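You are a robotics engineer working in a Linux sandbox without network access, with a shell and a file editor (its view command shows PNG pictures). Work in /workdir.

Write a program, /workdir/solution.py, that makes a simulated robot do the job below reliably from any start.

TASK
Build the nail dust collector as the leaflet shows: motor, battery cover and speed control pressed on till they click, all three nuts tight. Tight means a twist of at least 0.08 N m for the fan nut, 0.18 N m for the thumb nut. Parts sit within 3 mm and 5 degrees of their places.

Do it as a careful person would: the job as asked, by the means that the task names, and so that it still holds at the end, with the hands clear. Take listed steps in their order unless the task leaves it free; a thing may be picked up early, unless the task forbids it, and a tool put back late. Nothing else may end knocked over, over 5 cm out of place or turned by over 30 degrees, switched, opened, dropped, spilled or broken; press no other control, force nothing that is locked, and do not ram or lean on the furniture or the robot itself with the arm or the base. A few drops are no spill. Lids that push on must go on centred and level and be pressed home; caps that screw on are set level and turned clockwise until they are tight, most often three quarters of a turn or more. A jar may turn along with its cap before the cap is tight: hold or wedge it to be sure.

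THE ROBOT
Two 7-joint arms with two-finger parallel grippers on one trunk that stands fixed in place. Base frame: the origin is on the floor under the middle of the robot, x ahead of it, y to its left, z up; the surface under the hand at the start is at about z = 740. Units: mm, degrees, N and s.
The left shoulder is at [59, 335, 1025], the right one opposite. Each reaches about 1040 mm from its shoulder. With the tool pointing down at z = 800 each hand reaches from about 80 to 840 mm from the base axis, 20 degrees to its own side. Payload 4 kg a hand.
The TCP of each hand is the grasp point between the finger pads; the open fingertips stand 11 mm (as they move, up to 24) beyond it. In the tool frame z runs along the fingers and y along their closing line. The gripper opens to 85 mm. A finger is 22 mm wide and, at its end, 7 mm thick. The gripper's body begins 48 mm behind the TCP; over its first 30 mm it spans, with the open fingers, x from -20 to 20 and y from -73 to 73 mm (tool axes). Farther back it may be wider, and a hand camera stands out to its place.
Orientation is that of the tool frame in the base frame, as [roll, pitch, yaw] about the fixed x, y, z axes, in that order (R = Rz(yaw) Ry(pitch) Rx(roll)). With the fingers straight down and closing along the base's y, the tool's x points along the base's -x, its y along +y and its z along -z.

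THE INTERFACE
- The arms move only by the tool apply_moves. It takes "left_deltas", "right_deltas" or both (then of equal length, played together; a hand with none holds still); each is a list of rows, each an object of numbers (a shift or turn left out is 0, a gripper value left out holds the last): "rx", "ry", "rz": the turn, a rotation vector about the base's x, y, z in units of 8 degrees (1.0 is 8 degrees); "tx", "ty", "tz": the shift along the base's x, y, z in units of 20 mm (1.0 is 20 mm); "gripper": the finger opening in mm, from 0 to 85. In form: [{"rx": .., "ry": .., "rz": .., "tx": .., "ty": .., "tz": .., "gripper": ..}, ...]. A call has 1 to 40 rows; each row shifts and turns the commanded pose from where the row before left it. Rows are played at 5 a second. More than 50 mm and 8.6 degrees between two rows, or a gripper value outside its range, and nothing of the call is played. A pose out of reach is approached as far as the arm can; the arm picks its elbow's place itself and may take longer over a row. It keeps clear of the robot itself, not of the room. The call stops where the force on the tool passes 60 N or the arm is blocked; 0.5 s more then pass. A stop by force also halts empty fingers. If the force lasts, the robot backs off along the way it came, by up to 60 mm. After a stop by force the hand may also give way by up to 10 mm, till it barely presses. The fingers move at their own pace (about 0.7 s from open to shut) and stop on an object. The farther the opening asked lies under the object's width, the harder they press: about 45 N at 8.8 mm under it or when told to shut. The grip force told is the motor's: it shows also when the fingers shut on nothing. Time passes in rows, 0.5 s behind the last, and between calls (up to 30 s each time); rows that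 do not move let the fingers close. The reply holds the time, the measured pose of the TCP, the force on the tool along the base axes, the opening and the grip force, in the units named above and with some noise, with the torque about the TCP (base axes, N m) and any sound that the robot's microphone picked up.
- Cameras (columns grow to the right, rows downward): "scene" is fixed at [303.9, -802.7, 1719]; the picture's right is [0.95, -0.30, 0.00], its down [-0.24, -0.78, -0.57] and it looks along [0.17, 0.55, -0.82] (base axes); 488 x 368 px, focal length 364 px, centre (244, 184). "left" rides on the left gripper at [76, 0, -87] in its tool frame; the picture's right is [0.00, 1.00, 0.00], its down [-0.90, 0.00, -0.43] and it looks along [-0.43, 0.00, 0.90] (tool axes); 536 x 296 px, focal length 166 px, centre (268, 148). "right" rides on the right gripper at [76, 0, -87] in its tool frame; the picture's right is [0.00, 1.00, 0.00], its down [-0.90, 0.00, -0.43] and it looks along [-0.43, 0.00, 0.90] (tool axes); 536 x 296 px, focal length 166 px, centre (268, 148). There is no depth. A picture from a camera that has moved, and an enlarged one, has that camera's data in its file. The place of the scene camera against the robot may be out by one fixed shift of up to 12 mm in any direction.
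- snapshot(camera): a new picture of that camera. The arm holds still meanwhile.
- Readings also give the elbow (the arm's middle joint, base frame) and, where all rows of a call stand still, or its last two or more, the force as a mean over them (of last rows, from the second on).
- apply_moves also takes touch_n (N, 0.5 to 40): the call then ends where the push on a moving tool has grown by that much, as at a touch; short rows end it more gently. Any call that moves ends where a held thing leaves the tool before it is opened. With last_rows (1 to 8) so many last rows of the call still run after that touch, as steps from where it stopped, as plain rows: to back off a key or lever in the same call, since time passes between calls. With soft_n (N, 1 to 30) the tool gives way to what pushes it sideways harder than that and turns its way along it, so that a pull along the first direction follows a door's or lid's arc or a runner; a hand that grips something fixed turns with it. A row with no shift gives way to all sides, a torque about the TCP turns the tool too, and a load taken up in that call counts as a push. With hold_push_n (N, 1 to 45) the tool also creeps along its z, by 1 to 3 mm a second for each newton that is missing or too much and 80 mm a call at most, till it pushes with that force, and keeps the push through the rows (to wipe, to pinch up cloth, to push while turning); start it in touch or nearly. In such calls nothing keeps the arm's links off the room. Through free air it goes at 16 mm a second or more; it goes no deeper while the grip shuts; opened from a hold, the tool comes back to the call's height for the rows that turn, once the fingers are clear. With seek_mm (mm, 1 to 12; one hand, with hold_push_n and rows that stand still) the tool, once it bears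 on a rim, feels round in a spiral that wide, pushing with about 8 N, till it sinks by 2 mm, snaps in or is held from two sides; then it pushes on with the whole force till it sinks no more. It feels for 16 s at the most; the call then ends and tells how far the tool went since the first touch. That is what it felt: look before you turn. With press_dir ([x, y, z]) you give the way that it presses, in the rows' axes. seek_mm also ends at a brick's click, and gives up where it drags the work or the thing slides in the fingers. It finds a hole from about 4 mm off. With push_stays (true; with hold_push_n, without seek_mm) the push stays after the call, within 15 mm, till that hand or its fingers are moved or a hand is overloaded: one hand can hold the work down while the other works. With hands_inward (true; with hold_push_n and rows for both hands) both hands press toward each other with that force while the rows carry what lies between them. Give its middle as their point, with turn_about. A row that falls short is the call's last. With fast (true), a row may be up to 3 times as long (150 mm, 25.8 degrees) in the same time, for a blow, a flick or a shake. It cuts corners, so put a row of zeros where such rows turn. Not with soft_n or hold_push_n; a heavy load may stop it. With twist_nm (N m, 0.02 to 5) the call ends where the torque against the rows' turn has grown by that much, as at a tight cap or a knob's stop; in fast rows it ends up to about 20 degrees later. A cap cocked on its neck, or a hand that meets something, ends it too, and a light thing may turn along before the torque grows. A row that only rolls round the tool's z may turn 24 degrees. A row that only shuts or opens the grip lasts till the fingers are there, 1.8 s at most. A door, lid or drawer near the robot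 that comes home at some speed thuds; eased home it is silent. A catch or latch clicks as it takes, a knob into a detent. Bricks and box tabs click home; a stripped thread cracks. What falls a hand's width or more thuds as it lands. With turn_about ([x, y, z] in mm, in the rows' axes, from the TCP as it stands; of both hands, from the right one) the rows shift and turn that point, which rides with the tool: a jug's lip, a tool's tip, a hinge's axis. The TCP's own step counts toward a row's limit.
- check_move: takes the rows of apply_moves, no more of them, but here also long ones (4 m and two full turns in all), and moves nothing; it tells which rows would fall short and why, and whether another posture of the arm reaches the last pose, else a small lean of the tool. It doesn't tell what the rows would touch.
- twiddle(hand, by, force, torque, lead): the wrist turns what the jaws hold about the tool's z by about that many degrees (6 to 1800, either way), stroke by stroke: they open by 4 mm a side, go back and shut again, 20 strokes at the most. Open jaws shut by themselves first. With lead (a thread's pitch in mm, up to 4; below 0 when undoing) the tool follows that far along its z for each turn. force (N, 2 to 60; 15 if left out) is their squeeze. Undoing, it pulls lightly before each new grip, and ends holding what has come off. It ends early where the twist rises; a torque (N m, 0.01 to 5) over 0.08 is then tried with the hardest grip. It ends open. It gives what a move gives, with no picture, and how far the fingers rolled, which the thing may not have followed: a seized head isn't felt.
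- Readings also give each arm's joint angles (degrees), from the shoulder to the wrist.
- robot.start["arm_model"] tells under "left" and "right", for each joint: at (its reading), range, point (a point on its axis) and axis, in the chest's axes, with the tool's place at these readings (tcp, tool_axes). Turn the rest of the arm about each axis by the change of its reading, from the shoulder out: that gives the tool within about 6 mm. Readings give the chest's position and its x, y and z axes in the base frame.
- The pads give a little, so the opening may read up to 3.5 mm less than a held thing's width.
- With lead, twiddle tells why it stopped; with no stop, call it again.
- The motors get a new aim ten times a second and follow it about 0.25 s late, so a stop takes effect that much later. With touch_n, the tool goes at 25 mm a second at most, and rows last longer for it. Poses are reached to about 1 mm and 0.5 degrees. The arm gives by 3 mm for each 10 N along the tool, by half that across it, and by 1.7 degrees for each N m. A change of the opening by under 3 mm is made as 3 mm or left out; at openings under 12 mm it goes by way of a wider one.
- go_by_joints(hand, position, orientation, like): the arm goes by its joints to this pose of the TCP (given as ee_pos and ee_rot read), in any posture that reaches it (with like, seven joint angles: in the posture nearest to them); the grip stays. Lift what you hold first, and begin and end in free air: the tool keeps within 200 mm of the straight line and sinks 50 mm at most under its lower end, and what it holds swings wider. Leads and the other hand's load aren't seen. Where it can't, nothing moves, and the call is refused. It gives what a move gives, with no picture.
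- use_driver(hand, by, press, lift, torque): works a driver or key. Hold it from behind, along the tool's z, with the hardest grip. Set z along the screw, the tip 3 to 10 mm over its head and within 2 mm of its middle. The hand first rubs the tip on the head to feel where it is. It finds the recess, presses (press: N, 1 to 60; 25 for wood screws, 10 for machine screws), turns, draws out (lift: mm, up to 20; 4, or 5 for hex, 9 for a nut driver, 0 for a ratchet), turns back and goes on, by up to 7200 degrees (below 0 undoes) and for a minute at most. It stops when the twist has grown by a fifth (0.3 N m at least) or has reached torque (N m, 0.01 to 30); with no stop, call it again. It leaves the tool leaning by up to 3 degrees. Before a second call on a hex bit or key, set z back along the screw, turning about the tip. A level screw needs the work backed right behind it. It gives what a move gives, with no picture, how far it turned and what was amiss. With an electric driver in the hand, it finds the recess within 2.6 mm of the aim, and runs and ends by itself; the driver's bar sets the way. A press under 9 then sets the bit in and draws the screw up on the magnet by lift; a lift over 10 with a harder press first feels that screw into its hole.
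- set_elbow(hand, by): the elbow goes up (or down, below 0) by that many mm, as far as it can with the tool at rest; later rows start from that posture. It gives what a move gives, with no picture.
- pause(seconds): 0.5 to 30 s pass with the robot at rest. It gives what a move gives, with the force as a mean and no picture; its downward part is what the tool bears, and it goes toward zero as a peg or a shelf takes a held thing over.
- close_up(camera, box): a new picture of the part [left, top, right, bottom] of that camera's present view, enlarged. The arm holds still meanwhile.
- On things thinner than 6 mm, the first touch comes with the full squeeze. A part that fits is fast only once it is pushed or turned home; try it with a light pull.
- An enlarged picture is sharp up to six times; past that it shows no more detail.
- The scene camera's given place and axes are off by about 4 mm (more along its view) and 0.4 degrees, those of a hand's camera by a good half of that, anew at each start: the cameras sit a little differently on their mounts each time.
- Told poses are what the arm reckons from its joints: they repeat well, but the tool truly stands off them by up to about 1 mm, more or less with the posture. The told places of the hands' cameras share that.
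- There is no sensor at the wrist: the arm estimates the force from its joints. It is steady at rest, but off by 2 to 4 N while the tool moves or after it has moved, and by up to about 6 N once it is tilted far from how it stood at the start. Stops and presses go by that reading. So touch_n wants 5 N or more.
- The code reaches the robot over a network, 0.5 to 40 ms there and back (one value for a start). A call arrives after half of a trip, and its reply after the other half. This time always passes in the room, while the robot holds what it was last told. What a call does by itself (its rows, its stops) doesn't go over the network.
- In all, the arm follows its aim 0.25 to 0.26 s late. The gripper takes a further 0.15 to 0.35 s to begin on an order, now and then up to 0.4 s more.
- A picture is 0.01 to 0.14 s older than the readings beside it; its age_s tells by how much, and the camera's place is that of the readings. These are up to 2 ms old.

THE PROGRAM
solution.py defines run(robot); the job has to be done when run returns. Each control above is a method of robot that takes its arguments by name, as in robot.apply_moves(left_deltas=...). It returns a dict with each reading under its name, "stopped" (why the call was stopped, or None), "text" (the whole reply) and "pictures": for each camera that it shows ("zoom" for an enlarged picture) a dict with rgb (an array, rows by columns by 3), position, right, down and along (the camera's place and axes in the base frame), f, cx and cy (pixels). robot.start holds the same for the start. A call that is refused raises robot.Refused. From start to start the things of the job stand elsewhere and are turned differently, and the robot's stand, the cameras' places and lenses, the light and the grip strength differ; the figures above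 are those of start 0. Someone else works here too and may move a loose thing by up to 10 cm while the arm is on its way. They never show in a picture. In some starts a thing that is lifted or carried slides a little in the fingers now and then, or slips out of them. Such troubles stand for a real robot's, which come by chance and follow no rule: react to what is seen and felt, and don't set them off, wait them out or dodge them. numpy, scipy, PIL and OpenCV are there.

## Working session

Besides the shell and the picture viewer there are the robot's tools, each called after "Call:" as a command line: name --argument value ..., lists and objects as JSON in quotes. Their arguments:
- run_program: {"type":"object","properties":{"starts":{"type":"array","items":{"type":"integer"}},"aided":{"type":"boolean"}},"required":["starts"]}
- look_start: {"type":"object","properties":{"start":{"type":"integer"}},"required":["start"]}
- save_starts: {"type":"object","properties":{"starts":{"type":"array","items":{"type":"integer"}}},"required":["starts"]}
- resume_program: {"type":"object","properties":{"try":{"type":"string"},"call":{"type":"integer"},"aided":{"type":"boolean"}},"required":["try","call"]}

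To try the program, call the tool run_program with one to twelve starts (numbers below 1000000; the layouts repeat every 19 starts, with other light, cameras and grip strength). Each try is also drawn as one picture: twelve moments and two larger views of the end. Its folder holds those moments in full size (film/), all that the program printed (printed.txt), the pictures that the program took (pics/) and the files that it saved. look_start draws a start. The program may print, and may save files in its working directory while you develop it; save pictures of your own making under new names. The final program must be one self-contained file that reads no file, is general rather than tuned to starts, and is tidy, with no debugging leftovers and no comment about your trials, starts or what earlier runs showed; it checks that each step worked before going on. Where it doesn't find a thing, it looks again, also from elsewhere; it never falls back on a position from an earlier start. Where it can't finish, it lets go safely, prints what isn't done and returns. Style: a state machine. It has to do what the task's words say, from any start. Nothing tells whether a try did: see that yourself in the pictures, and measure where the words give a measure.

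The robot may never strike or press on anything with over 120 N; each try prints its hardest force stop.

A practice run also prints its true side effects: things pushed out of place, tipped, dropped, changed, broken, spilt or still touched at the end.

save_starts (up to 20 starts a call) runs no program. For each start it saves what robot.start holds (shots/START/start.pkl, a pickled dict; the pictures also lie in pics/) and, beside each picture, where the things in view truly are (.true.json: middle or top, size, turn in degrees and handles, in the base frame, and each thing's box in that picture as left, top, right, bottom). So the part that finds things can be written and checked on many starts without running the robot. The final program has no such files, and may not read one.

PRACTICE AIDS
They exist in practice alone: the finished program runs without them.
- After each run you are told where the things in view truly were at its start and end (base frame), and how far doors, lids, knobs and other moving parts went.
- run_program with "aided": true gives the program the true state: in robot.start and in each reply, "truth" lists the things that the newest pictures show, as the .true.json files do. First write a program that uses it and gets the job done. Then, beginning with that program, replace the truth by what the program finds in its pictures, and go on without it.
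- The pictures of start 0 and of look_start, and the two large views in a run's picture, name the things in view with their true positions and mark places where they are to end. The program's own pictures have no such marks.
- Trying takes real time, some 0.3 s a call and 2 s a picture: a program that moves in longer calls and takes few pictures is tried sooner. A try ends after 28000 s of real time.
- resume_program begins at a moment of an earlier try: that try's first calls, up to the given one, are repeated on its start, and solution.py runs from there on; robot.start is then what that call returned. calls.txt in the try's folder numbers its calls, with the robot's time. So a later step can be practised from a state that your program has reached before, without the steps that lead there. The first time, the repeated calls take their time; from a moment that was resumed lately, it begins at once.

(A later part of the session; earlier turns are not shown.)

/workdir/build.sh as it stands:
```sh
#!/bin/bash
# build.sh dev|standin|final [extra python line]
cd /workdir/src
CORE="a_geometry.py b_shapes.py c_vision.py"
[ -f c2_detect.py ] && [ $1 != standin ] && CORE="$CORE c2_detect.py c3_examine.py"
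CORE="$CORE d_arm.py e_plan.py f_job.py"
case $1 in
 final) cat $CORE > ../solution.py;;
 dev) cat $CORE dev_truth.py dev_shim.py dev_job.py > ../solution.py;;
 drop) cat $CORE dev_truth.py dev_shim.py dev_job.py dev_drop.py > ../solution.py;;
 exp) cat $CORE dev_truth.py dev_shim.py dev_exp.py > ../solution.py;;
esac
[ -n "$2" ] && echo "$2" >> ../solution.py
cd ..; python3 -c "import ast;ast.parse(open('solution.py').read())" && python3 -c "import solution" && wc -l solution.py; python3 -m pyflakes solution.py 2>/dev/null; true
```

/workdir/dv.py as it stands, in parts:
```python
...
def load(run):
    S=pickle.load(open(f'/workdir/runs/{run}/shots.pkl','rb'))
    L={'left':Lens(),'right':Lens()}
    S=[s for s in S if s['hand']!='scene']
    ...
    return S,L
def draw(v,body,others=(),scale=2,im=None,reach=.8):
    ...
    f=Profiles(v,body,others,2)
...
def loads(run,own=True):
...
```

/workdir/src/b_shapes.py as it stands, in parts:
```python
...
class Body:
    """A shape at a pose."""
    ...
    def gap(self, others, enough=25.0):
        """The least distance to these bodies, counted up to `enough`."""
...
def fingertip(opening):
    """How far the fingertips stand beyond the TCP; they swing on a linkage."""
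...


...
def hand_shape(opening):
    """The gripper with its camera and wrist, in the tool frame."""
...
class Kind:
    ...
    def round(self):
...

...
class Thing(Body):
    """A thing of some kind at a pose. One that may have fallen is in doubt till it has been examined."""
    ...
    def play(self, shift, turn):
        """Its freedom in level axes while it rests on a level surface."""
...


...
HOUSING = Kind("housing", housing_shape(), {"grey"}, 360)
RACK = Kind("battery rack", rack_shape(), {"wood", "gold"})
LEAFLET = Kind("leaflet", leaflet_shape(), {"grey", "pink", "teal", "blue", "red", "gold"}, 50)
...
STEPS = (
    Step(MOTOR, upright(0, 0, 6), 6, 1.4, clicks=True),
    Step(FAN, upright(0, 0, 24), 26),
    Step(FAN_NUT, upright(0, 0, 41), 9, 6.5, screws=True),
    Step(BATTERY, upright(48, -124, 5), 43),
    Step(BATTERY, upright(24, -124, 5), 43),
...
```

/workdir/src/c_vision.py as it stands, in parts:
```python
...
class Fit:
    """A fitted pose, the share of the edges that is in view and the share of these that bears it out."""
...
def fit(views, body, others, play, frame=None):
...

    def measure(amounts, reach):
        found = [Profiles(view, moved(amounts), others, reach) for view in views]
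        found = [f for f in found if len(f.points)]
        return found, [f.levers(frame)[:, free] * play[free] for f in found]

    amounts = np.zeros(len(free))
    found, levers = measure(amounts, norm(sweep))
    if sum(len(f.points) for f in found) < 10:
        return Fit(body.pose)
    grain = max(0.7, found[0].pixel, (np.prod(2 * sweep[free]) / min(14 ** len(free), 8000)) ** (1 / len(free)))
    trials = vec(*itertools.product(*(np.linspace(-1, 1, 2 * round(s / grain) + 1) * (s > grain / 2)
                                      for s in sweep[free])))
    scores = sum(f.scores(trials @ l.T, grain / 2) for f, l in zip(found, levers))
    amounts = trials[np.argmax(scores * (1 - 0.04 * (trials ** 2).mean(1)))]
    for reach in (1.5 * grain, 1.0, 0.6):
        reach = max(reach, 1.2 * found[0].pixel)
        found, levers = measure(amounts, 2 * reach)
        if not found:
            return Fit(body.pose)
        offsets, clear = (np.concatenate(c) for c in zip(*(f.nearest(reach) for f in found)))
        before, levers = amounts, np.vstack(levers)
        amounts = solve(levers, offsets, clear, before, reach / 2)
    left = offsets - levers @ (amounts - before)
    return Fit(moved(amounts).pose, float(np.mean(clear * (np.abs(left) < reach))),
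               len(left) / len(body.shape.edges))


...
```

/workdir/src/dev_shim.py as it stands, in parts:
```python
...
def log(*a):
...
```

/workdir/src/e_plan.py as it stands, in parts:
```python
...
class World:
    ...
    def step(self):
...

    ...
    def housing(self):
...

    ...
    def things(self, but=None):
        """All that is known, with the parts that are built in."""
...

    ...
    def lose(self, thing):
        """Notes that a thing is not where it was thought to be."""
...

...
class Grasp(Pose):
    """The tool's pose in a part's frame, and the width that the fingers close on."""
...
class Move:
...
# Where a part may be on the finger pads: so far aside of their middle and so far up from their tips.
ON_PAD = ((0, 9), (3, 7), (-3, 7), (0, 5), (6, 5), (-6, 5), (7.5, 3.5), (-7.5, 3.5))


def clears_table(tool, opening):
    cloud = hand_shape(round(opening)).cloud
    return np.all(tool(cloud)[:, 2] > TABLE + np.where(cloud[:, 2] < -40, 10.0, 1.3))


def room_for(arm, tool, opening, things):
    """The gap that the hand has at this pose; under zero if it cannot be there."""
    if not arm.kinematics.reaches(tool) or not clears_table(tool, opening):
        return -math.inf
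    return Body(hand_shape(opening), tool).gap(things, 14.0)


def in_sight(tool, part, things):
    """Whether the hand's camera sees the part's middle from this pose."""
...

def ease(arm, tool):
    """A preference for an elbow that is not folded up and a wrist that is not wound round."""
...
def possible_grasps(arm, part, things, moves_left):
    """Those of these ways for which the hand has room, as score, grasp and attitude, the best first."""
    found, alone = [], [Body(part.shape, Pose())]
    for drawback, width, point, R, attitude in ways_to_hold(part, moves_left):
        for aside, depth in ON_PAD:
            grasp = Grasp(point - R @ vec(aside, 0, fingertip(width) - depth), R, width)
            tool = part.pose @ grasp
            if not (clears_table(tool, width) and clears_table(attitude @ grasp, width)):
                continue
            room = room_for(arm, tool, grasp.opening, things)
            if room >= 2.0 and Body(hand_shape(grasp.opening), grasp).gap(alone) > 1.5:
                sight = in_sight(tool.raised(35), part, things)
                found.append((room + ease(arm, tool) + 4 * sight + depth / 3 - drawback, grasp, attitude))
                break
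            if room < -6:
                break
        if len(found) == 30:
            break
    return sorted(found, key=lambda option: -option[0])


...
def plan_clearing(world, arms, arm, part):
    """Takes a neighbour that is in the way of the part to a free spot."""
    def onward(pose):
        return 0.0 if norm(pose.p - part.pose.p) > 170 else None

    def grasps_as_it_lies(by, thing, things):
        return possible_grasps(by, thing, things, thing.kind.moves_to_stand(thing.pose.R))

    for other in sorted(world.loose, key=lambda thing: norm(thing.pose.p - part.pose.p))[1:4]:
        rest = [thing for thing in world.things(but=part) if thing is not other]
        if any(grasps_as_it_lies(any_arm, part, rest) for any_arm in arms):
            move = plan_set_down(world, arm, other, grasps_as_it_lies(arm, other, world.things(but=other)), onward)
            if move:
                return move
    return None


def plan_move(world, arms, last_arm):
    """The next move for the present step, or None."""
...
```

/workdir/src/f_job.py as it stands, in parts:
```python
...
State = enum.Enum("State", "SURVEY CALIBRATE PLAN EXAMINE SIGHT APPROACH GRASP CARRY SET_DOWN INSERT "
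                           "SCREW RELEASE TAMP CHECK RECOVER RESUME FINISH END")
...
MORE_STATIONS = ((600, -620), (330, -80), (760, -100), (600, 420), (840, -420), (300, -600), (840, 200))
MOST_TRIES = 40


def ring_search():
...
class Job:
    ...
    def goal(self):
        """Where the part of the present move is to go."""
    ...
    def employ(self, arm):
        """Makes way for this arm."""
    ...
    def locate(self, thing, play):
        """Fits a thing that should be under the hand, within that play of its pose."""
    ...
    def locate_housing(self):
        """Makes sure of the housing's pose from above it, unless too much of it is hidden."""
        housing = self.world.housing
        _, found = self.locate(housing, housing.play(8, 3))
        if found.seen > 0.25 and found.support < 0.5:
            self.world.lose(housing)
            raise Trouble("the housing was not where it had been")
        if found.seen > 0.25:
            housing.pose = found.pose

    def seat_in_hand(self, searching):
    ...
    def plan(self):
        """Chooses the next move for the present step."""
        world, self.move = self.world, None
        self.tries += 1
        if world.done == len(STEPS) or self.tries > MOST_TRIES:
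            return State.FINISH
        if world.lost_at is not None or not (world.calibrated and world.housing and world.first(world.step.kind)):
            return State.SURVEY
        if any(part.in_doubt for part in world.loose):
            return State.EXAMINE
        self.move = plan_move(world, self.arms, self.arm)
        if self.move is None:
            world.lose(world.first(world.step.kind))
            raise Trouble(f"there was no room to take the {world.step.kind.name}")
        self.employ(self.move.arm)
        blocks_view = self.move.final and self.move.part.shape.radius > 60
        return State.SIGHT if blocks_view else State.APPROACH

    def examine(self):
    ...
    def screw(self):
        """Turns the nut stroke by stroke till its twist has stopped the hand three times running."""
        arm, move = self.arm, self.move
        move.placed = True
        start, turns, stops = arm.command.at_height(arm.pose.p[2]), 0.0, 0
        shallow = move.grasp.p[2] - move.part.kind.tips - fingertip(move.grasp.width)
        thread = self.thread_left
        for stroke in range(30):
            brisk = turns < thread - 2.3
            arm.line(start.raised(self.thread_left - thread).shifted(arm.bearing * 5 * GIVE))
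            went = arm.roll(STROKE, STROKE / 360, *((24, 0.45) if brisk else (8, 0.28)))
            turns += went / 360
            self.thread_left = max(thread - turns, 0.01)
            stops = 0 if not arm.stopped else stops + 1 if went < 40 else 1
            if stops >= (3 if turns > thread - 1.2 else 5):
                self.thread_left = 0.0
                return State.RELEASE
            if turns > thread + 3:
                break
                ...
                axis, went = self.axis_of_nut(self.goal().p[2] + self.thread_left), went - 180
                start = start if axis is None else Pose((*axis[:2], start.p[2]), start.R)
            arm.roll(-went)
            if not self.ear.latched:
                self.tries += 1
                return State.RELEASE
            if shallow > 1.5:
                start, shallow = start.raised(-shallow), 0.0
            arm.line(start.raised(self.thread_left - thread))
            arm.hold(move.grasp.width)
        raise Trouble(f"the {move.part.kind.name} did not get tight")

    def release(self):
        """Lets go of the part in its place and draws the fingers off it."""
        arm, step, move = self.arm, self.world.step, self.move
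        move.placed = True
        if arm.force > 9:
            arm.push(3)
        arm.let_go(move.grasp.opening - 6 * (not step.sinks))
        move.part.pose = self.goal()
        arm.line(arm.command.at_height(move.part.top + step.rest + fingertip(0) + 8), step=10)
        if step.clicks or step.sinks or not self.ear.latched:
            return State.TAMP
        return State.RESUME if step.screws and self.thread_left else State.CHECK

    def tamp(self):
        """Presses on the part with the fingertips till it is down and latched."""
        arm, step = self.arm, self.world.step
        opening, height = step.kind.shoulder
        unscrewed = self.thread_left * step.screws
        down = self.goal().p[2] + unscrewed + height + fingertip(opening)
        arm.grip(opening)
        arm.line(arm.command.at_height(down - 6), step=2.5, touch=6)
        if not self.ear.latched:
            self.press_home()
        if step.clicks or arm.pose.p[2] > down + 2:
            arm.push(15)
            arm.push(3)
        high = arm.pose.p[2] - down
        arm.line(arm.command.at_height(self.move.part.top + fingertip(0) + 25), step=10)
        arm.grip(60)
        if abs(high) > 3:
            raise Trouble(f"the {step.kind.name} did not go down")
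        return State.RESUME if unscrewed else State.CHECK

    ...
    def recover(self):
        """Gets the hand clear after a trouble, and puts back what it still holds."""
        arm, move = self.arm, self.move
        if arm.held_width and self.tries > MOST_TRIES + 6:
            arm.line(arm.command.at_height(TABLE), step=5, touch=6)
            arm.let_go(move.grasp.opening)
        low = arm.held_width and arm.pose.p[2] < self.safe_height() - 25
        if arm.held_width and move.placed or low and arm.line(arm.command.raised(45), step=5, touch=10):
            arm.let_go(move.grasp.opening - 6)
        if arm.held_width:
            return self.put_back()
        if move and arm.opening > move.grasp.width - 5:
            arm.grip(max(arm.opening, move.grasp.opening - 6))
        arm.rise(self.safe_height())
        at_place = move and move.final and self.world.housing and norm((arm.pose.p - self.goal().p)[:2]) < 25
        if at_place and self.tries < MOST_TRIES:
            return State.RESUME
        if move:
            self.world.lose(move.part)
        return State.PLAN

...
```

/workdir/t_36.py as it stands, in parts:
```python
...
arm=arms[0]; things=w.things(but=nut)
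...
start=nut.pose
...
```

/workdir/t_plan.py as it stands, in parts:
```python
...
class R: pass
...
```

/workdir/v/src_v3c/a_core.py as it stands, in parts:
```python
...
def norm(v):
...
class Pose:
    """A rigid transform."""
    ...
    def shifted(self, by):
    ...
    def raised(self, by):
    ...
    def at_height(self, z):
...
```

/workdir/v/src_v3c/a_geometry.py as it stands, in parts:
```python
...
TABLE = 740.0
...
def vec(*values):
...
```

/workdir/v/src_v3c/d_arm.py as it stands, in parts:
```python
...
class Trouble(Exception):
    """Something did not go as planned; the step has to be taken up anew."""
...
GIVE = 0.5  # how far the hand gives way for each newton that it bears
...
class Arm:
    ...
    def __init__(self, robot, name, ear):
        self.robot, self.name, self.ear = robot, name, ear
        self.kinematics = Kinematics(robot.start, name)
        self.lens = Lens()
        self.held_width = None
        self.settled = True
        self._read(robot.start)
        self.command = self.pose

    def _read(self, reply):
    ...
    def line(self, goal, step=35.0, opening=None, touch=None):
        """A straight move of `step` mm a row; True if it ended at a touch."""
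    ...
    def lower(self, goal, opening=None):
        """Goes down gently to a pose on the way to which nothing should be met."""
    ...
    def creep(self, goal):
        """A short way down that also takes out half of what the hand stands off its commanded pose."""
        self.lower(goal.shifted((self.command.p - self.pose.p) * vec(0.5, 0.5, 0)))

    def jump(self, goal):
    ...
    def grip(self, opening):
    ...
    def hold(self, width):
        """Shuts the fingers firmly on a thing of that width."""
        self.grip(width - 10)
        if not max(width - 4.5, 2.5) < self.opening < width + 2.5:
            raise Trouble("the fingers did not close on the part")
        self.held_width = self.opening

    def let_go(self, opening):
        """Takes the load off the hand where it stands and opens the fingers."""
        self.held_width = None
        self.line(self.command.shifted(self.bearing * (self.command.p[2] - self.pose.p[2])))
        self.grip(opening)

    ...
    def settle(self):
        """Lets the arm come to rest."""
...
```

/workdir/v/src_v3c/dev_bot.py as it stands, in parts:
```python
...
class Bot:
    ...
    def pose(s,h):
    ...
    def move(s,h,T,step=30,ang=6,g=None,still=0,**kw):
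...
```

```bash
cd /workdir && cp -r src v/src_v4 && python3 - <<'E'
import re,glob,collections
import numpy as np
d=collections.defaultdict(list)
for f in glob.glob('runs/02[89]_*/log.txt'):
    tag=''
    for l in open(f):
        m=re.search(r'== (\w+) (?:@\d+ )?(\d+)',l)
        if m: tag=m.group(1),int(m.group(2))
        m=re.search(r'FIT  housing v\d+ sup ([\d.]+) seen ([\d.]+) d \[([-\d.]+), ([-\d.]+)',l)
        if m: d[tag].append((float(m.group(1)),float(m.group(2)),np.hypot(float(m.group(3)),float(m.group(4)))))
for k in sorted(d,key=lambda k:(k[1],k[0])):
    a=np.array(d[k]); print(k,len(a),'sup min %.2f p10 %.2f med %.2f'%(a[:,0].min(),np.percentile(a[:,0],10),np.median(a[:,0])),'seen min %.2f med %.2f'%(a[:,1].min(),np.median(a[:,1])),'d med %.1f max %.1f'%(np.median(a[:,2]),a[:,2].max()))
E
```

```text
('CARRY', 0) 17 sup min 0.76 p10 0.78 med 0.81 seen min 0.67 med 0.76 d med 0.2 max 1.6
('CHECK', 0) 17 sup min 0.78 p10 0.80 med 0.83 seen min 0.71 med 0.81 d med 0.2 max 0.5
('RESUME', 0) 1 sup min 0.79 p10 0.79 med 0.79 seen min 0.70 med 0.70 d med 0.3 max 0.3
('CARRY', 1) 17 sup min 0.80 p10 0.82 med 0.85 seen min 0.61 med 0.69 d med 0.2 max 0.4
('CHECK', 1) 17 sup min 0.82 p10 0.83 med 0.86 seen min 0.76 med 0.83 d med 0.2 max 0.4
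('CARRY', 2) 20 sup min 0.80 p10 0.82 med 0.86 seen min 0.63 med 0.70 d med 0.3 max 1.5
('CHECK', 2) 14 sup min 0.81 p10 0.81 med 0.85 seen min 0.59 med 0.73 d med 0.4 max 1.1
('RESUME', 2) 12 sup min 0.28 p10 0.57 med 0.90 seen min 0.74 med 0.90 d med 0.2 max 10.2
('CARRY', 3) 14 sup min 0.80 p10 0.86 med 0.91 seen min 0.38 med 0.78 d med 0.2 max 0.6
('CHECK', 3) 14 sup min 0.83 p10 0.84 med 0.89 seen min 0.30 med 0.73 d med 0.3 max 0.5
('SIGHT', 3) 18 sup min 0.86 p10 0.87 med 0.92 seen min 0.35 med 0.78 d med 0.4 max 1.3
('CARRY', 4) 10 sup min 0.88 p10 0.88 med 0.90 seen min 0.68 med 0.73 d med 0.2 max 0.5
('CHECK', 4) 10 sup min 0.81 p10 0.83 med 0.88 seen min 0.64 med 0.66 d med 0.4 max 0.5
('SIGHT', 4) 11 sup min 0.87 p10 0.88 med 0.89 seen min 0.67 med 0.70 d med 0.2 max 1.6
('CARRY', 5) 9 sup min 0.83 p10 0.85 med 0.88 seen min 0.82 med 0.84 d med 0.2 max 0.7
('CHECK', 5) 9 sup min 0.87 p10 0.87 med 0.88 seen min 0.68 med 0.69 d med 0.2 max 0.5
('SIGHT', 5) 11 sup min 0.87 p10 0.88 med 0.89 seen min 0.69 med 0.73 d med 0.4 max 1.3
('CARRY', 6) 9 sup min 0.83 p10 0.85 med 0.90 seen min 0.47 med 0.48 d med 0.1 max 0.5
('CHECK', 6) 9 sup min 0.83 p10 0.86 med 0.89 seen min 0.50 med 0.51 d med 0.2 max 0.5
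('CARRY', 7) 9 sup min 0.79 p10 0.82 med 0.85 seen min 0.73 med 0.79 d med 0.3 max 0.7
('CHECK', 7) 9 sup min 0.82 p10 0.82 med 0.85 seen min 0.68 med 0.69 d med 0.2 max 0.3
('CARRY', 8) 9 sup min 0.81 p10 0.82 med 0.87 seen min 0.27 med 0.28 d med 0.3 max 0.5
('CHECK', 8) 9 sup min 0.80 p10 0.80 med 0.86 seen min 0.44 med 0.47 d med 0.2 max 0.3
('SIGHT', 8) 10 sup min 0.76 p10 0.78 med 0.88 seen min 0.47 med 0.55 d med 0.3 max 1.0
('CARRY', 9) 9 sup min 0.88 p10 0.89 med 0.91 seen min 0.40 med 0.40 d med 0.2 max 0.4
('CHECK', 9) 9 sup min 0.86 p10 0.87 med 0.89 seen min 0.59 med 0.66 d med 0.2 max 0.4
('SIGHT', 9) 11 sup min 0.84 p10 0.85 med 0.86 seen min 0.61 med 0.66 d med 0.2 max 0.6
('CARRY', 10) 9 sup min 0.00 p10 0.00 med 0.00 seen min 0.00 med 0.00 d med 0.0 max 0.2
('CHECK', 10) 9 sup min 0.71 p10 0.73 med 0.77 seen min 0.21 med 0.24 d med 0.3 max 0.7
('SIGHT', 10) 10 sup min 0.84 p10 0.84 med 0.85 seen min 0.57 med 0.61 d med 0.4 max 0.8
('CARRY', 11) 8 sup min 0.76 p10 0.79 med 0.81 seen min 0.18 med 0.19 d med 0.5 max 1.2
('CHECK', 11) 7 sup min 0.78 p10 0.80 med 0.85 seen min 0.09 med 0.12 d med 0.6 max 3.3
('RESUME', 11) 19 sup min 0.80 p10 0.80 med 0.82 seen min 0.15 med 0.15 d med 0.7 max 1.1
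('CARRY', 12) 8 sup min 0.78 p10 0.82 med 0.85 seen min 0.14 med 0.15 d med 0.4 max 2.6
('CHECK', 12) 6 sup min 0.85 p10 0.86 med 0.92 seen min 0.12 med 0.12 d med 0.3 max 0.5
('RESUME', 12) 1 sup min 0.92 p10 0.92 med 0.92 seen min 0.11 med 0.11 d med 2.8 max 2.8
('CARRY', 13) 6 sup min 0.00 p10 0.00 med 0.00 seen min 0.00 med 0.00 d med 0.0 max 0.0
('CHECK', 13) 6 sup min 0.51 p10 0.51 med 0.53 seen min 0.19 med 0.19 d med 5.1 max 5.8
('SIGHT', 13) 6 sup min 0.77 p10 0.78 med 0.81 seen min 0.14 med 0.18 d med 0.5 max 1.2
```

```bash
cd /workdir && python3 - <<'E'
import re,glob
for f in sorted(glob.glob('runs/028_*/log.txt')):
    tag=''; out=[]
    for l in open(f):
        m=re.search(r'== (\w+) (?:@\d+ )?(\d+)',l)
        if m: tag=m.group(1),int(m.group(2))
        m=re.search(r'FIT  housing v(\d+) sup ([\d.]+) seen ([\d.]+) d .* yaw ([-\d.]+) \| truth-fit \[([-\d.]+), ([-\d.]+).*yaw ([-\d.]+)',l)
        if m and tag[1]>=10 and tag[0]!='RESUME' and float(m.group(3))>0: out.append('%s%d v%s(%s,%s y%.1f)'%(tag[0][:2],tag[1],m.group(1),m.group(5),m.group(6),float(m.group(7))+90-float(m.group(4))))
    if out: print(f[9:16],*out)
E
```

```text
start19 SI10 v103(-0.1,0.0 y0.1) CA10 v107(-0.2,-0.0 y0.2) CH10 v109(-0.4,0.2 y0.1) CA11 v114(0.0,-0.3 y0.1) CH11 v116(0.3,-0.1 y0.1) CA12 v121(-0.2,-0.3 y0.2) CH12 v123(-0.0,-0.2 y0.2) SI13 v125(0.4,0.1 y0.2) CH13 v131(5.4,-0.5 y-0.3)
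start22 SI10 v103(-0.3,-0.9 y0.4) CH10 v109(-0.3,-0.5 y0.4) CA11 v114(0.5,-0.3 y0.3) CH11 v116(0.3,0.1 y0.4) CA12 v121(-0.7,0.1 y0.3) CH12 v123(-0.2,-0.1 y0.3) SI13 v125(-0.4,-0.0 y0.3) CH13 v131(3.6,-0.2 y0.1)
start23 SI10 v105(-0.4,0.2 y0.3) CH10 v111(-0.7,-0.4 y0.1) CA11 v116(-0.3,-0.1 y0.4) CH11 v118(0.1,-1.0 y0.2) CA12 v127(-0.1,-0.2 y0.5) CA12 v134(-0.0,-0.5 y0.4)
start31 SI10 v99(-0.3,-0.4 y-0.1) CA10 v103(-0.3,-0.3 y-0.3) CH10 v105(-0.4,-0.1 y0.0) CA11 v110(-0.6,-0.7 y0.0) CH11 v112(-0.5,0.0 y-0.1) CA12 v117(-0.4,0.8 y0.2) CH12 v119(-0.3,0.7 y0.2) SI13 v121(0.2,0.9 y0.2) CH13 v127(4.4,0.1 y-0.7)
start32 SI10 v99(-0.6,-0.3 y-0.2) SI10 v104(-0.6,-0.5 y-0.3) CH10 v110(-0.8,-0.3 y-0.2) CA11 v119(-1.2,-0.6 y-0.2)
start33 SI10 v118(0.5,0.5 y-0.1) CH10 v124(0.5,0.5 y-0.1)
start34 SI10 v91(-1.3,-0.0 y-0.2) CH10 v97(-1.4,0.5 y-0.2) CA11 v102(-1.5,-0.5 y-0.3) CH11 v104(-1.1,-0.3 y-0.1) CA12 v109(-0.7,-0.1 y-0.3) CH12 v111(0.0,-0.1 y-0.5) SI13 v113(-0.0,-0.1 y-0.3) CH13 v119(5.1,-0.6 y-0.8)
start35 SI10 v91(-0.2,-0.1 y0.3) CH10 v97(-0.2,-0.2 y0.2) CA11 v102(0.9,-0.4 y0.3) CH11 v104(0.6,-0.6 y0.3) CA12 v109(-0.1,-0.4 y0.4) CH12 v111(0.1,-0.6 y0.5) SI13 v113(0.5,-0.5 y0.0) CH13 v119(4.0,-0.8 y-0.2)
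start37 SI10 v95(0.4,-0.9 y-0.1) CH10 v101(0.1,-0.6 y-0.2) CA11 v106(0.1,-1.3 y-0.1) CH11 v108(-0.6,-1.2 y-0.3) CA12 v113(-0.8,-0.8 y-0.1) CH12 v115(-0.6,-1.1 y-0.2) SI13 v117(0.6,-1.0 y-0.1) CH13 v123(4.4,-0.9 y-0.2)
```

```bash
cd /workdir && python3 sh.py 2 1.3 028_start19:125,131 028_start34:113,119
```

```text
(no output)
```

View /workdir/v/a.png

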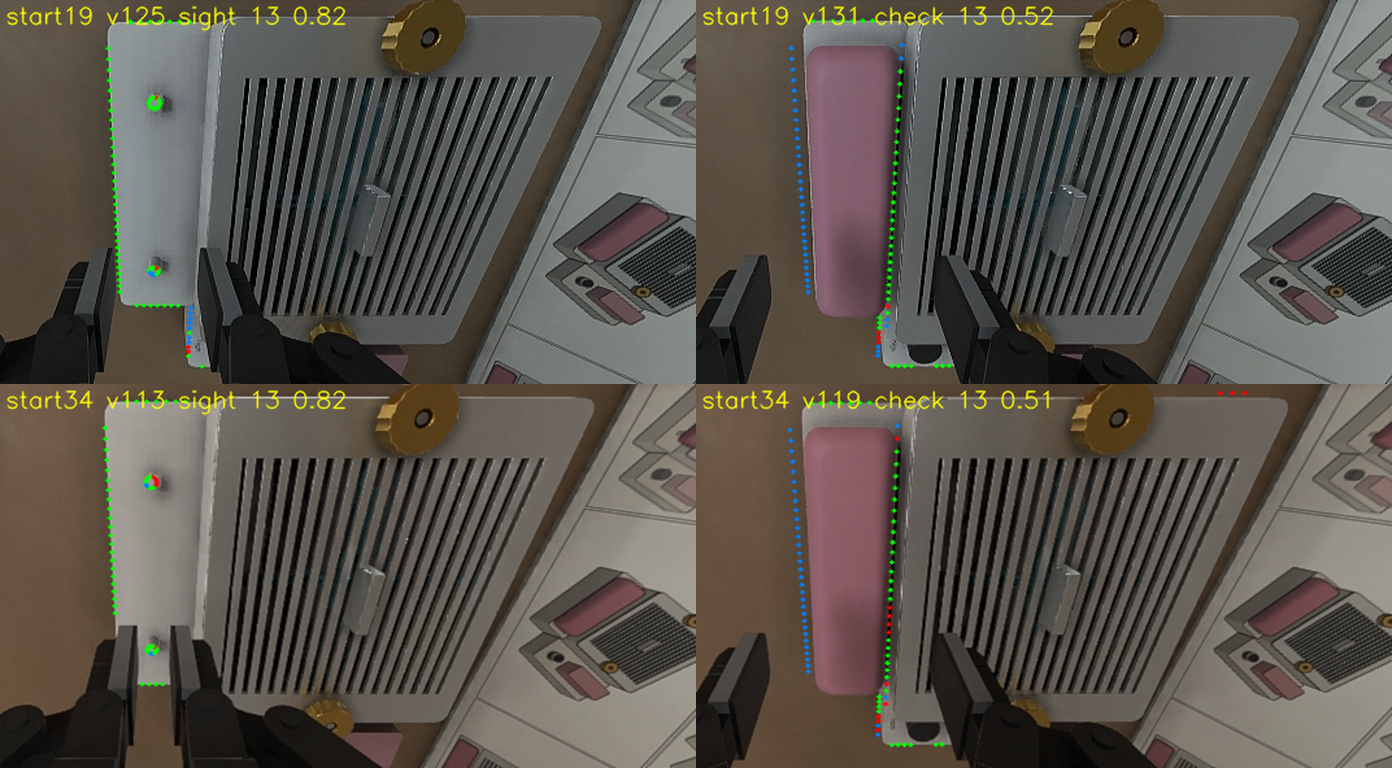

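```bash
cd /workdir && cat > t_h.py <<'E'
from dv import *
def pks(f):
    o=[]
    with open(f,'rb') as h:
        while True:
            try:o.append(pickle.load(h))
            except EOFError: return o
K={k.name:k for k in [HOUSING,RACK,LEAFLET]+[s.kind for s in STEPS]}
if __name__=='__main__':
  ims=[]
  for run,n in (('028_start19',131),('028_start34',119),('028_start34',102),('028_start34',111)):
    S,L=loads(run); f=[f for f in pks(f'runs/{run}/fits.pks') if f['n']==n and f['kind']=='housing'][0]
    s=S[n]; L[s['hand']].mount=Pose(*s['mount'])
    others=[Thing(K[k],Pose(p,R)) for k,p,R in f['others']]
    ims.append(draw(s['v'],Thing(HOUSING,Pose(*f['pose'])),others,scale=1.3))
  cv2.imwrite('v/a.png',np.vstack([np.hstack(ims[:2]),np.hstack(ims[2:])])[...,::-1])
E
python3 t_h.py
```

```text
(no output)
```

View /workdir/v/a.png

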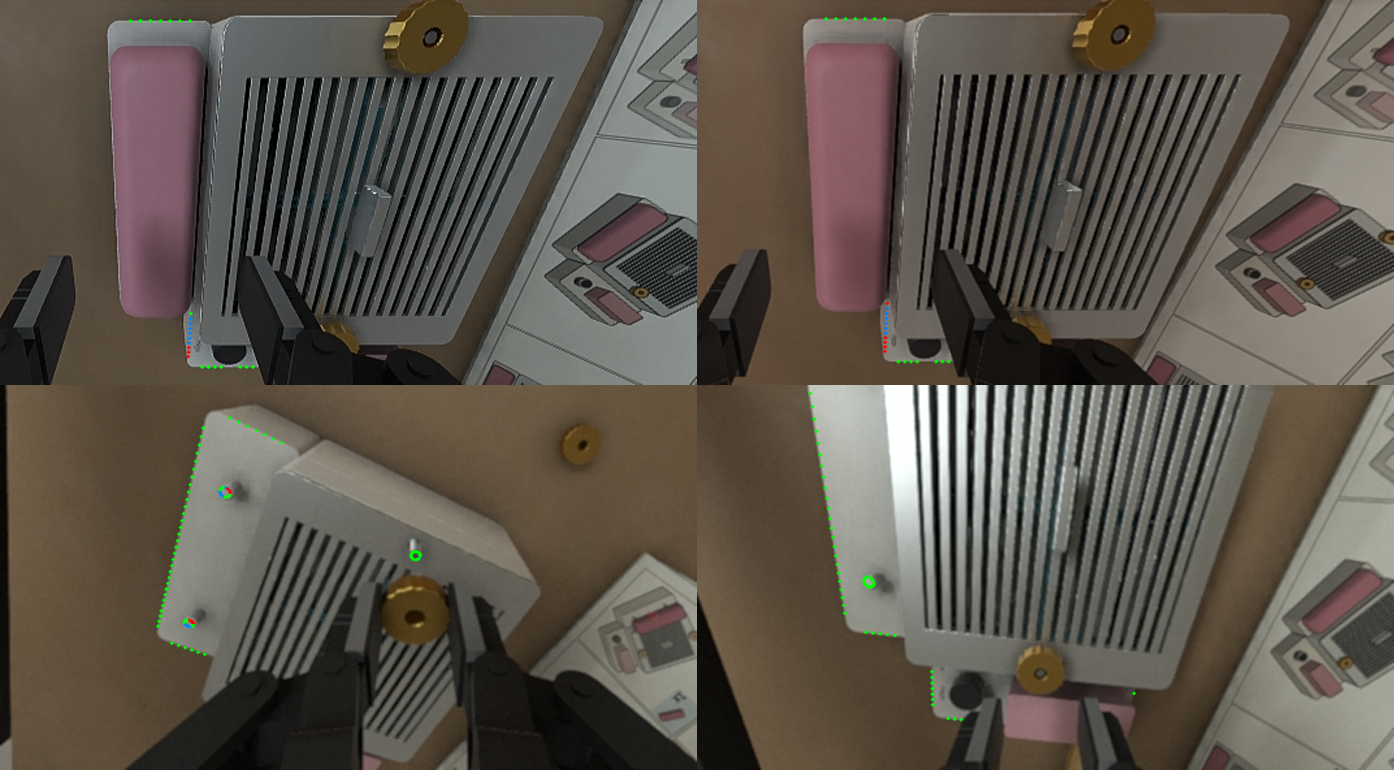

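```bash
cd /workdir && python3 - <<'E'
import re
def sub(f,a,b):
    s=open(f).read(); assert s.count(a)==1,(f,a,s.count(a)); open(f,'w').write(s.replace(a,b))
f='src/c_vision.py'
sub(f,'''    if sum(len(f.points) for f in found) < 10:
        return Fit(body.pose)
''','''    in_view = sum(len(f.points) for f in found)
    if in_view < 10:
        return Fit(body.pose)
''')
sub(f,"len(left) / len(body.shape.edges))","min(len(left), in_view) / len(body.shape.edges))")
f='src/d_arm.py'
sub(f,'''        self.settled = True
        self._read(robot.start)''','''        self.settled = True
        self.sag = 0.0  # how far the free hand hangs below its commanded pose
        self._read(robot.start)''')
sub(f,'''        self.lower(goal.shifted((self.command.p - self.pose.p) * vec(0.5, 0.5, 0)))
''','''        self.sag = self.command.p[2] - self.pose.p[2]
        self.lower(goal.shifted((self.command.p - self.pose.p) * vec(0.5, 0.5, 0)))

    def trim(self, goal):
        """Brings the free hand, which is near the goal, nearer to it by what is measured."""
        self.settle()
        self.sag = self.command.p[2] - self.pose.p[2]
        self.line(Pose(self.command.p + (goal.p - self.pose.p) * vec(0.6, 0.6, 1), goal.R))
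''')
sub(f,'''        self.line(self.command.shifted(self.bearing * (self.command.p[2] - self.pose.p[2])))
''','''        load = self.pose.p[2] + self.sag - self.command.p[2]
        self.line(self.command.shifted(-self.bearing * max(load, 0.0)))
''')
sub(f,'''        self.grip(width - 10)
''','''        self.sag = self.command.p[2] - self.pose.p[2]
        self.grip(width - 10)
''')
f='src/f_job.py'
sub(f,'''        if found.seen > 0.25 and found.support < 0.5:
            self.world.lose(housing)
            raise Trouble("the housing was not where it had been")
        if found.seen > 0.25:
            housing.pose = found.pose
''','''        if found.seen < 0.08:
            return
        if found.support < 0.68:
            housing.pose = self.locate(housing, housing.play(25, 8))[1].pose
            found = max(found, self.locate(housing, housing.play(8, 3))[1], key=lambda other: other.support)
        housing.pose = found.pose
        if found.support < 0.5:
            self.world.lose(housing)
            raise Trouble("the housing was not where it had been")
''')
sub(f,'''        start, turns, stops = arm.command.at_height(arm.pose.p[2]), 0.0, 0
''','''        start, turns, stops = Pose(arm.pose.p, arm.command.R), 0.0, 0
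''')
sub(f,'''            arm.line(start.raised(self.thread_left - thread).shifted(arm.bearing * 5 * GIVE))
''','''            arm.line(arm.command.shifted(arm.bearing * SCREW_PUSH * GIVE))
''')
sub(f,'''            arm.line(start.raised(self.thread_left - thread))
            arm.hold''','''            arm.trim(start.raised(self.thread_left - thread))
            arm.hold''')
sub(f,'''        arm.let_go(move.grasp.opening - 6 * (not step.sinks))
''','''        if arm.held_width:
            arm.let_go(move.grasp.opening - (0 if step.sinks else 4 if step.screws else 6))
''')
sub(f,'''        arm.grip(opening)
        arm.line(arm.command.at_height(down - 6)''','''        arm.grip(opening)
        if arm.opening > opening + 4:
            arm.line(arm.command.at_height(down - 30), step=2.5, touch=6)
            arm.let_go(self.move.grasp.opening)
            raise Trouble("something had stuck between the fingers")
        arm.line(arm.command.at_height(down - 6)''')
sub(f,"MOST_TRIES = 40\n","MOST_TRIES = 40\nSCREW_PUSH = 5\n")
sub(f,'''        self.employ(self.move.arm)
''','''        self.employ(self.move.arm)
        if self.move.final and norm((self.move.part.pose.p - self.goal().p)[:2]) < 3:
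            return State.RESUME
''')
f='src/e_plan.py'
sub(f,'''ON_PAD = ((0, 9), (3, 7), (-3, 7), (0, 5), (6, 5), (-6, 5), (7.5, 3.5), (-7.5, 3.5))


def clears_table(tool, opening):
    cloud = hand_shape(round(opening)).cloud
    return np.all(tool(cloud)[:, 2] > TABLE + np.where(cloud[:, 2] < -40, 10.0, 1.3))
''','''ON_PAD = vec(*sorted(itertools.product(np.arange(-7.5, 8, 0.5), [0], np.arange(3.5, 9.5, 0.5)),
                     key=lambda spot: 0.1 * abs(spot[0]) - min(spot[2], 11 - abs(spot[0])) - 0.05 * spot[2]))


def over_table(tool, opening):
    """How far the hand could sink before it came too near the table."""
    cloud = hand_shape(round(opening)).cloud
    return np.min(tool(cloud)[:, 2] - np.where(cloud[:, 2] < -40, 10.0, 1.3)) - TABLE
''')
sub(f,"or not clears_table(tool, opening):","or over_table(tool, opening) < 0:")
sub(f,'''        for aside, depth in ON_PAD:
            grasp = Grasp(point - R @ vec(aside, 0, fingertip(width) - depth), R, width)
            tool = part.pose @ grasp
            if not (clears_table(tool, width) and clears_table(attitude @ grasp, width)):
                continue
            room = room_for(arm, tool, grasp.opening, things)
            if room >= 2.0 and Body(hand_shape(grasp.opening), grasp).gap(alone) > 1.5:
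                sight = in_sight(tool.raised(35), part, things)
                found.append((room + ease(arm, tool) + 4 * sight + depth / 3 - drawback, grasp, attitude))
                break
            if room < -6:
                break
''','''        at_tips, spots = Pose(point - R[:, 2] * fingertip(width), R), ON_PAD
        for tool in (part.pose @ at_tips, attitude @ at_tips):
            spots = spots[over_table(tool, width) + spots @ tool.R[2] > 0]
        while len(spots):
            grasp = Grasp(at_tips(spots[0]), R, width)
            tool = part.pose @ grasp
            room = room_for(arm, tool, grasp.opening, things)
            if room >= 2.0 and Body(hand_shape(grasp.opening), grasp).gap(alone) > 1.5:
                sight = in_sight(tool.raised(35), part, things)
                found.append((room + ease(arm, tool) + 4 * sight + spots[0, 2] / 3 - drawback, grasp, attitude))
                break
            spots = spots[np.linalg.norm(spots - spots[0], axis=1) > 3.5] if room > -6 else []
''')
sub(f,'''    for other in sorted(world.loose, key=lambda thing: norm(thing.pose.p - part.pose.p))[1:4]:
        rest = [thing for thing in world.things(but=part) if thing is not other]
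        if any(grasps_as_it_lies(any_arm, part, rest) for any_arm in arms):
''','''    def free_without(other):
        rest = [thing for thing in world.things(but=part) if thing is not other]
        return any(grasps_as_it_lies(any_arm, part, rest) for any_arm in arms)

    if free_without(None):
        return None
    for other in sorted(world.loose, key=lambda thing: norm(thing.pose.p - part.pose.p))[1:4]:
        if free_without(other):
''')
E
cat >> t_36.py <<'E'
t0=time.time(); m=plan_move(w,arms,None); print(m and (m.arm.name,m.part.kind.name,m.goal.p,m.goal.tilt,m.grasp.p),time.time()-t0)
E
python3 t_36.py | tail -n +19 | cut -c1-200 | awk 'NR<9||!/^onward/'; python3 t_plan.py 0 4 5 14 17 2>&1 | cut -c1-420
```

```text
left 0 48 0 0.0 []
left 1 248 30 1.2 [(np.float64(4.9), 25, 8, 8), (np.float64(4.9), 25, 8, 8), (np.float64(3.8), 25, 16, 16), (np.float64(3.8), 25, 16, 16)]
left 2 44 2 0.0 [(np.float64(-3.2), 25, 25, 65), (np.float64(-3.2), 25, 25, 65)]
right 0 48 0 0.0 []
right 1 248 12 0.6 [(np.float64(5.3), 25, 16, 16), (np.float64(5.3), 25, 16, 16), (np.float64(4.7), 25, 16, 16), (np.float64(4.7), 25, 16, 16)]
right 2 44 0 0.0 []
onward [523.74 254.67 752.28] [ 0.98  0.19 -0.  ] [2, 0] 40 bottom 740.00
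onward [449.48 132.42 752.28] [ 0.98  0.19 -0.  ] [0, 0] 40 bottom 740.00
('left', 'fan nut', array([523.74, 254.67, 752.28]), 90.00000000000001, array([14.16,  2.68, -3.06])) 5.186381816864014
0 20s [fan motor R lean 8>8 w18 room 14 to 396,20] [fan motor L lean 25>65 w36 room 9 to 582,51] fanL14/6.4 fanL14/9.6 fanL14/9.6 batR14/8.3 batR14/4.8 batR14/4.0 batR14/6.6 speR14/4.1 filR14/14.0 filR14/14.0 griL14/7.9 thuL14/9.4 thuR11/9.4 wriR14/3.0
4 16s [fan motor L lean 16>16 w18 room 4 to 463,43] [fan motor L lean 36>54 w36 room 14 to 452,25] fanR14 fanR14 fanR14 batR14 batR14 batR9 [battery cover R lean 8>8 w34 room 14 to 752,-525] batR14 speR14 filR14 filR14 [grille L lean 0>0 w6 room 14 to 552,175] griR14 thuR14 thuR14 wriR14
5 21s [fan motor R lean 8>8 w18 room 3 to 738,-490] [fan motor R lean 42>48 w36 room 14 to 713,-393] fanR14 [fan wheel R lean 8>8 w30 room 14 to 489,206] fanR14 fanR14 batR14 [battery R lean 8>8 w18 room 14 to 688,-368] batR14 [battery R lean 30>30 w18 room 13 to 738,-368] batR14 batR14 speR14 filR14 filR14 [grille R lean 16>16 w6 room 14 to 538,207] griR14 thuR14 thuR14 wriR14
14 9s [fan motor L lean 48>42 w36 room 14 to 471,259] fanL14 fanL14 [fan nut R lean 8>8 w25 room 14 to 471,259] fanR14 batR14 batR14 batR14 [battery cover R lean 8>8 w34 room 14 to 721,-391] batR14 speR14 filR14 filR14 griL14 thuL8 thuR5 wriR14
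17 24s [fan motor L lean 0>0 w18 room 14 to 426,124] [fan motor L lean 42>48 w36 room 14 to 416,105] fanL14 fanL14 fanL14 batR14 batR14 [battery L lean 8>8 w18 room 14 to 516,280] batL14 batR14 speR14 [filter R lean 0>0 w6 room 14 to 416,280] filL14 filR14 griL14 thuL14 thuL14 wriL14
```

```bash
cd /workdir
./build.sh dev "DEV.update(joints=True, limit=2400); SCREW_PUSH = 12 if int((os.getcwd().split('start') + ['0'])[1] or 0) % 2 else 5"
```

```text
2359 solution.py
```

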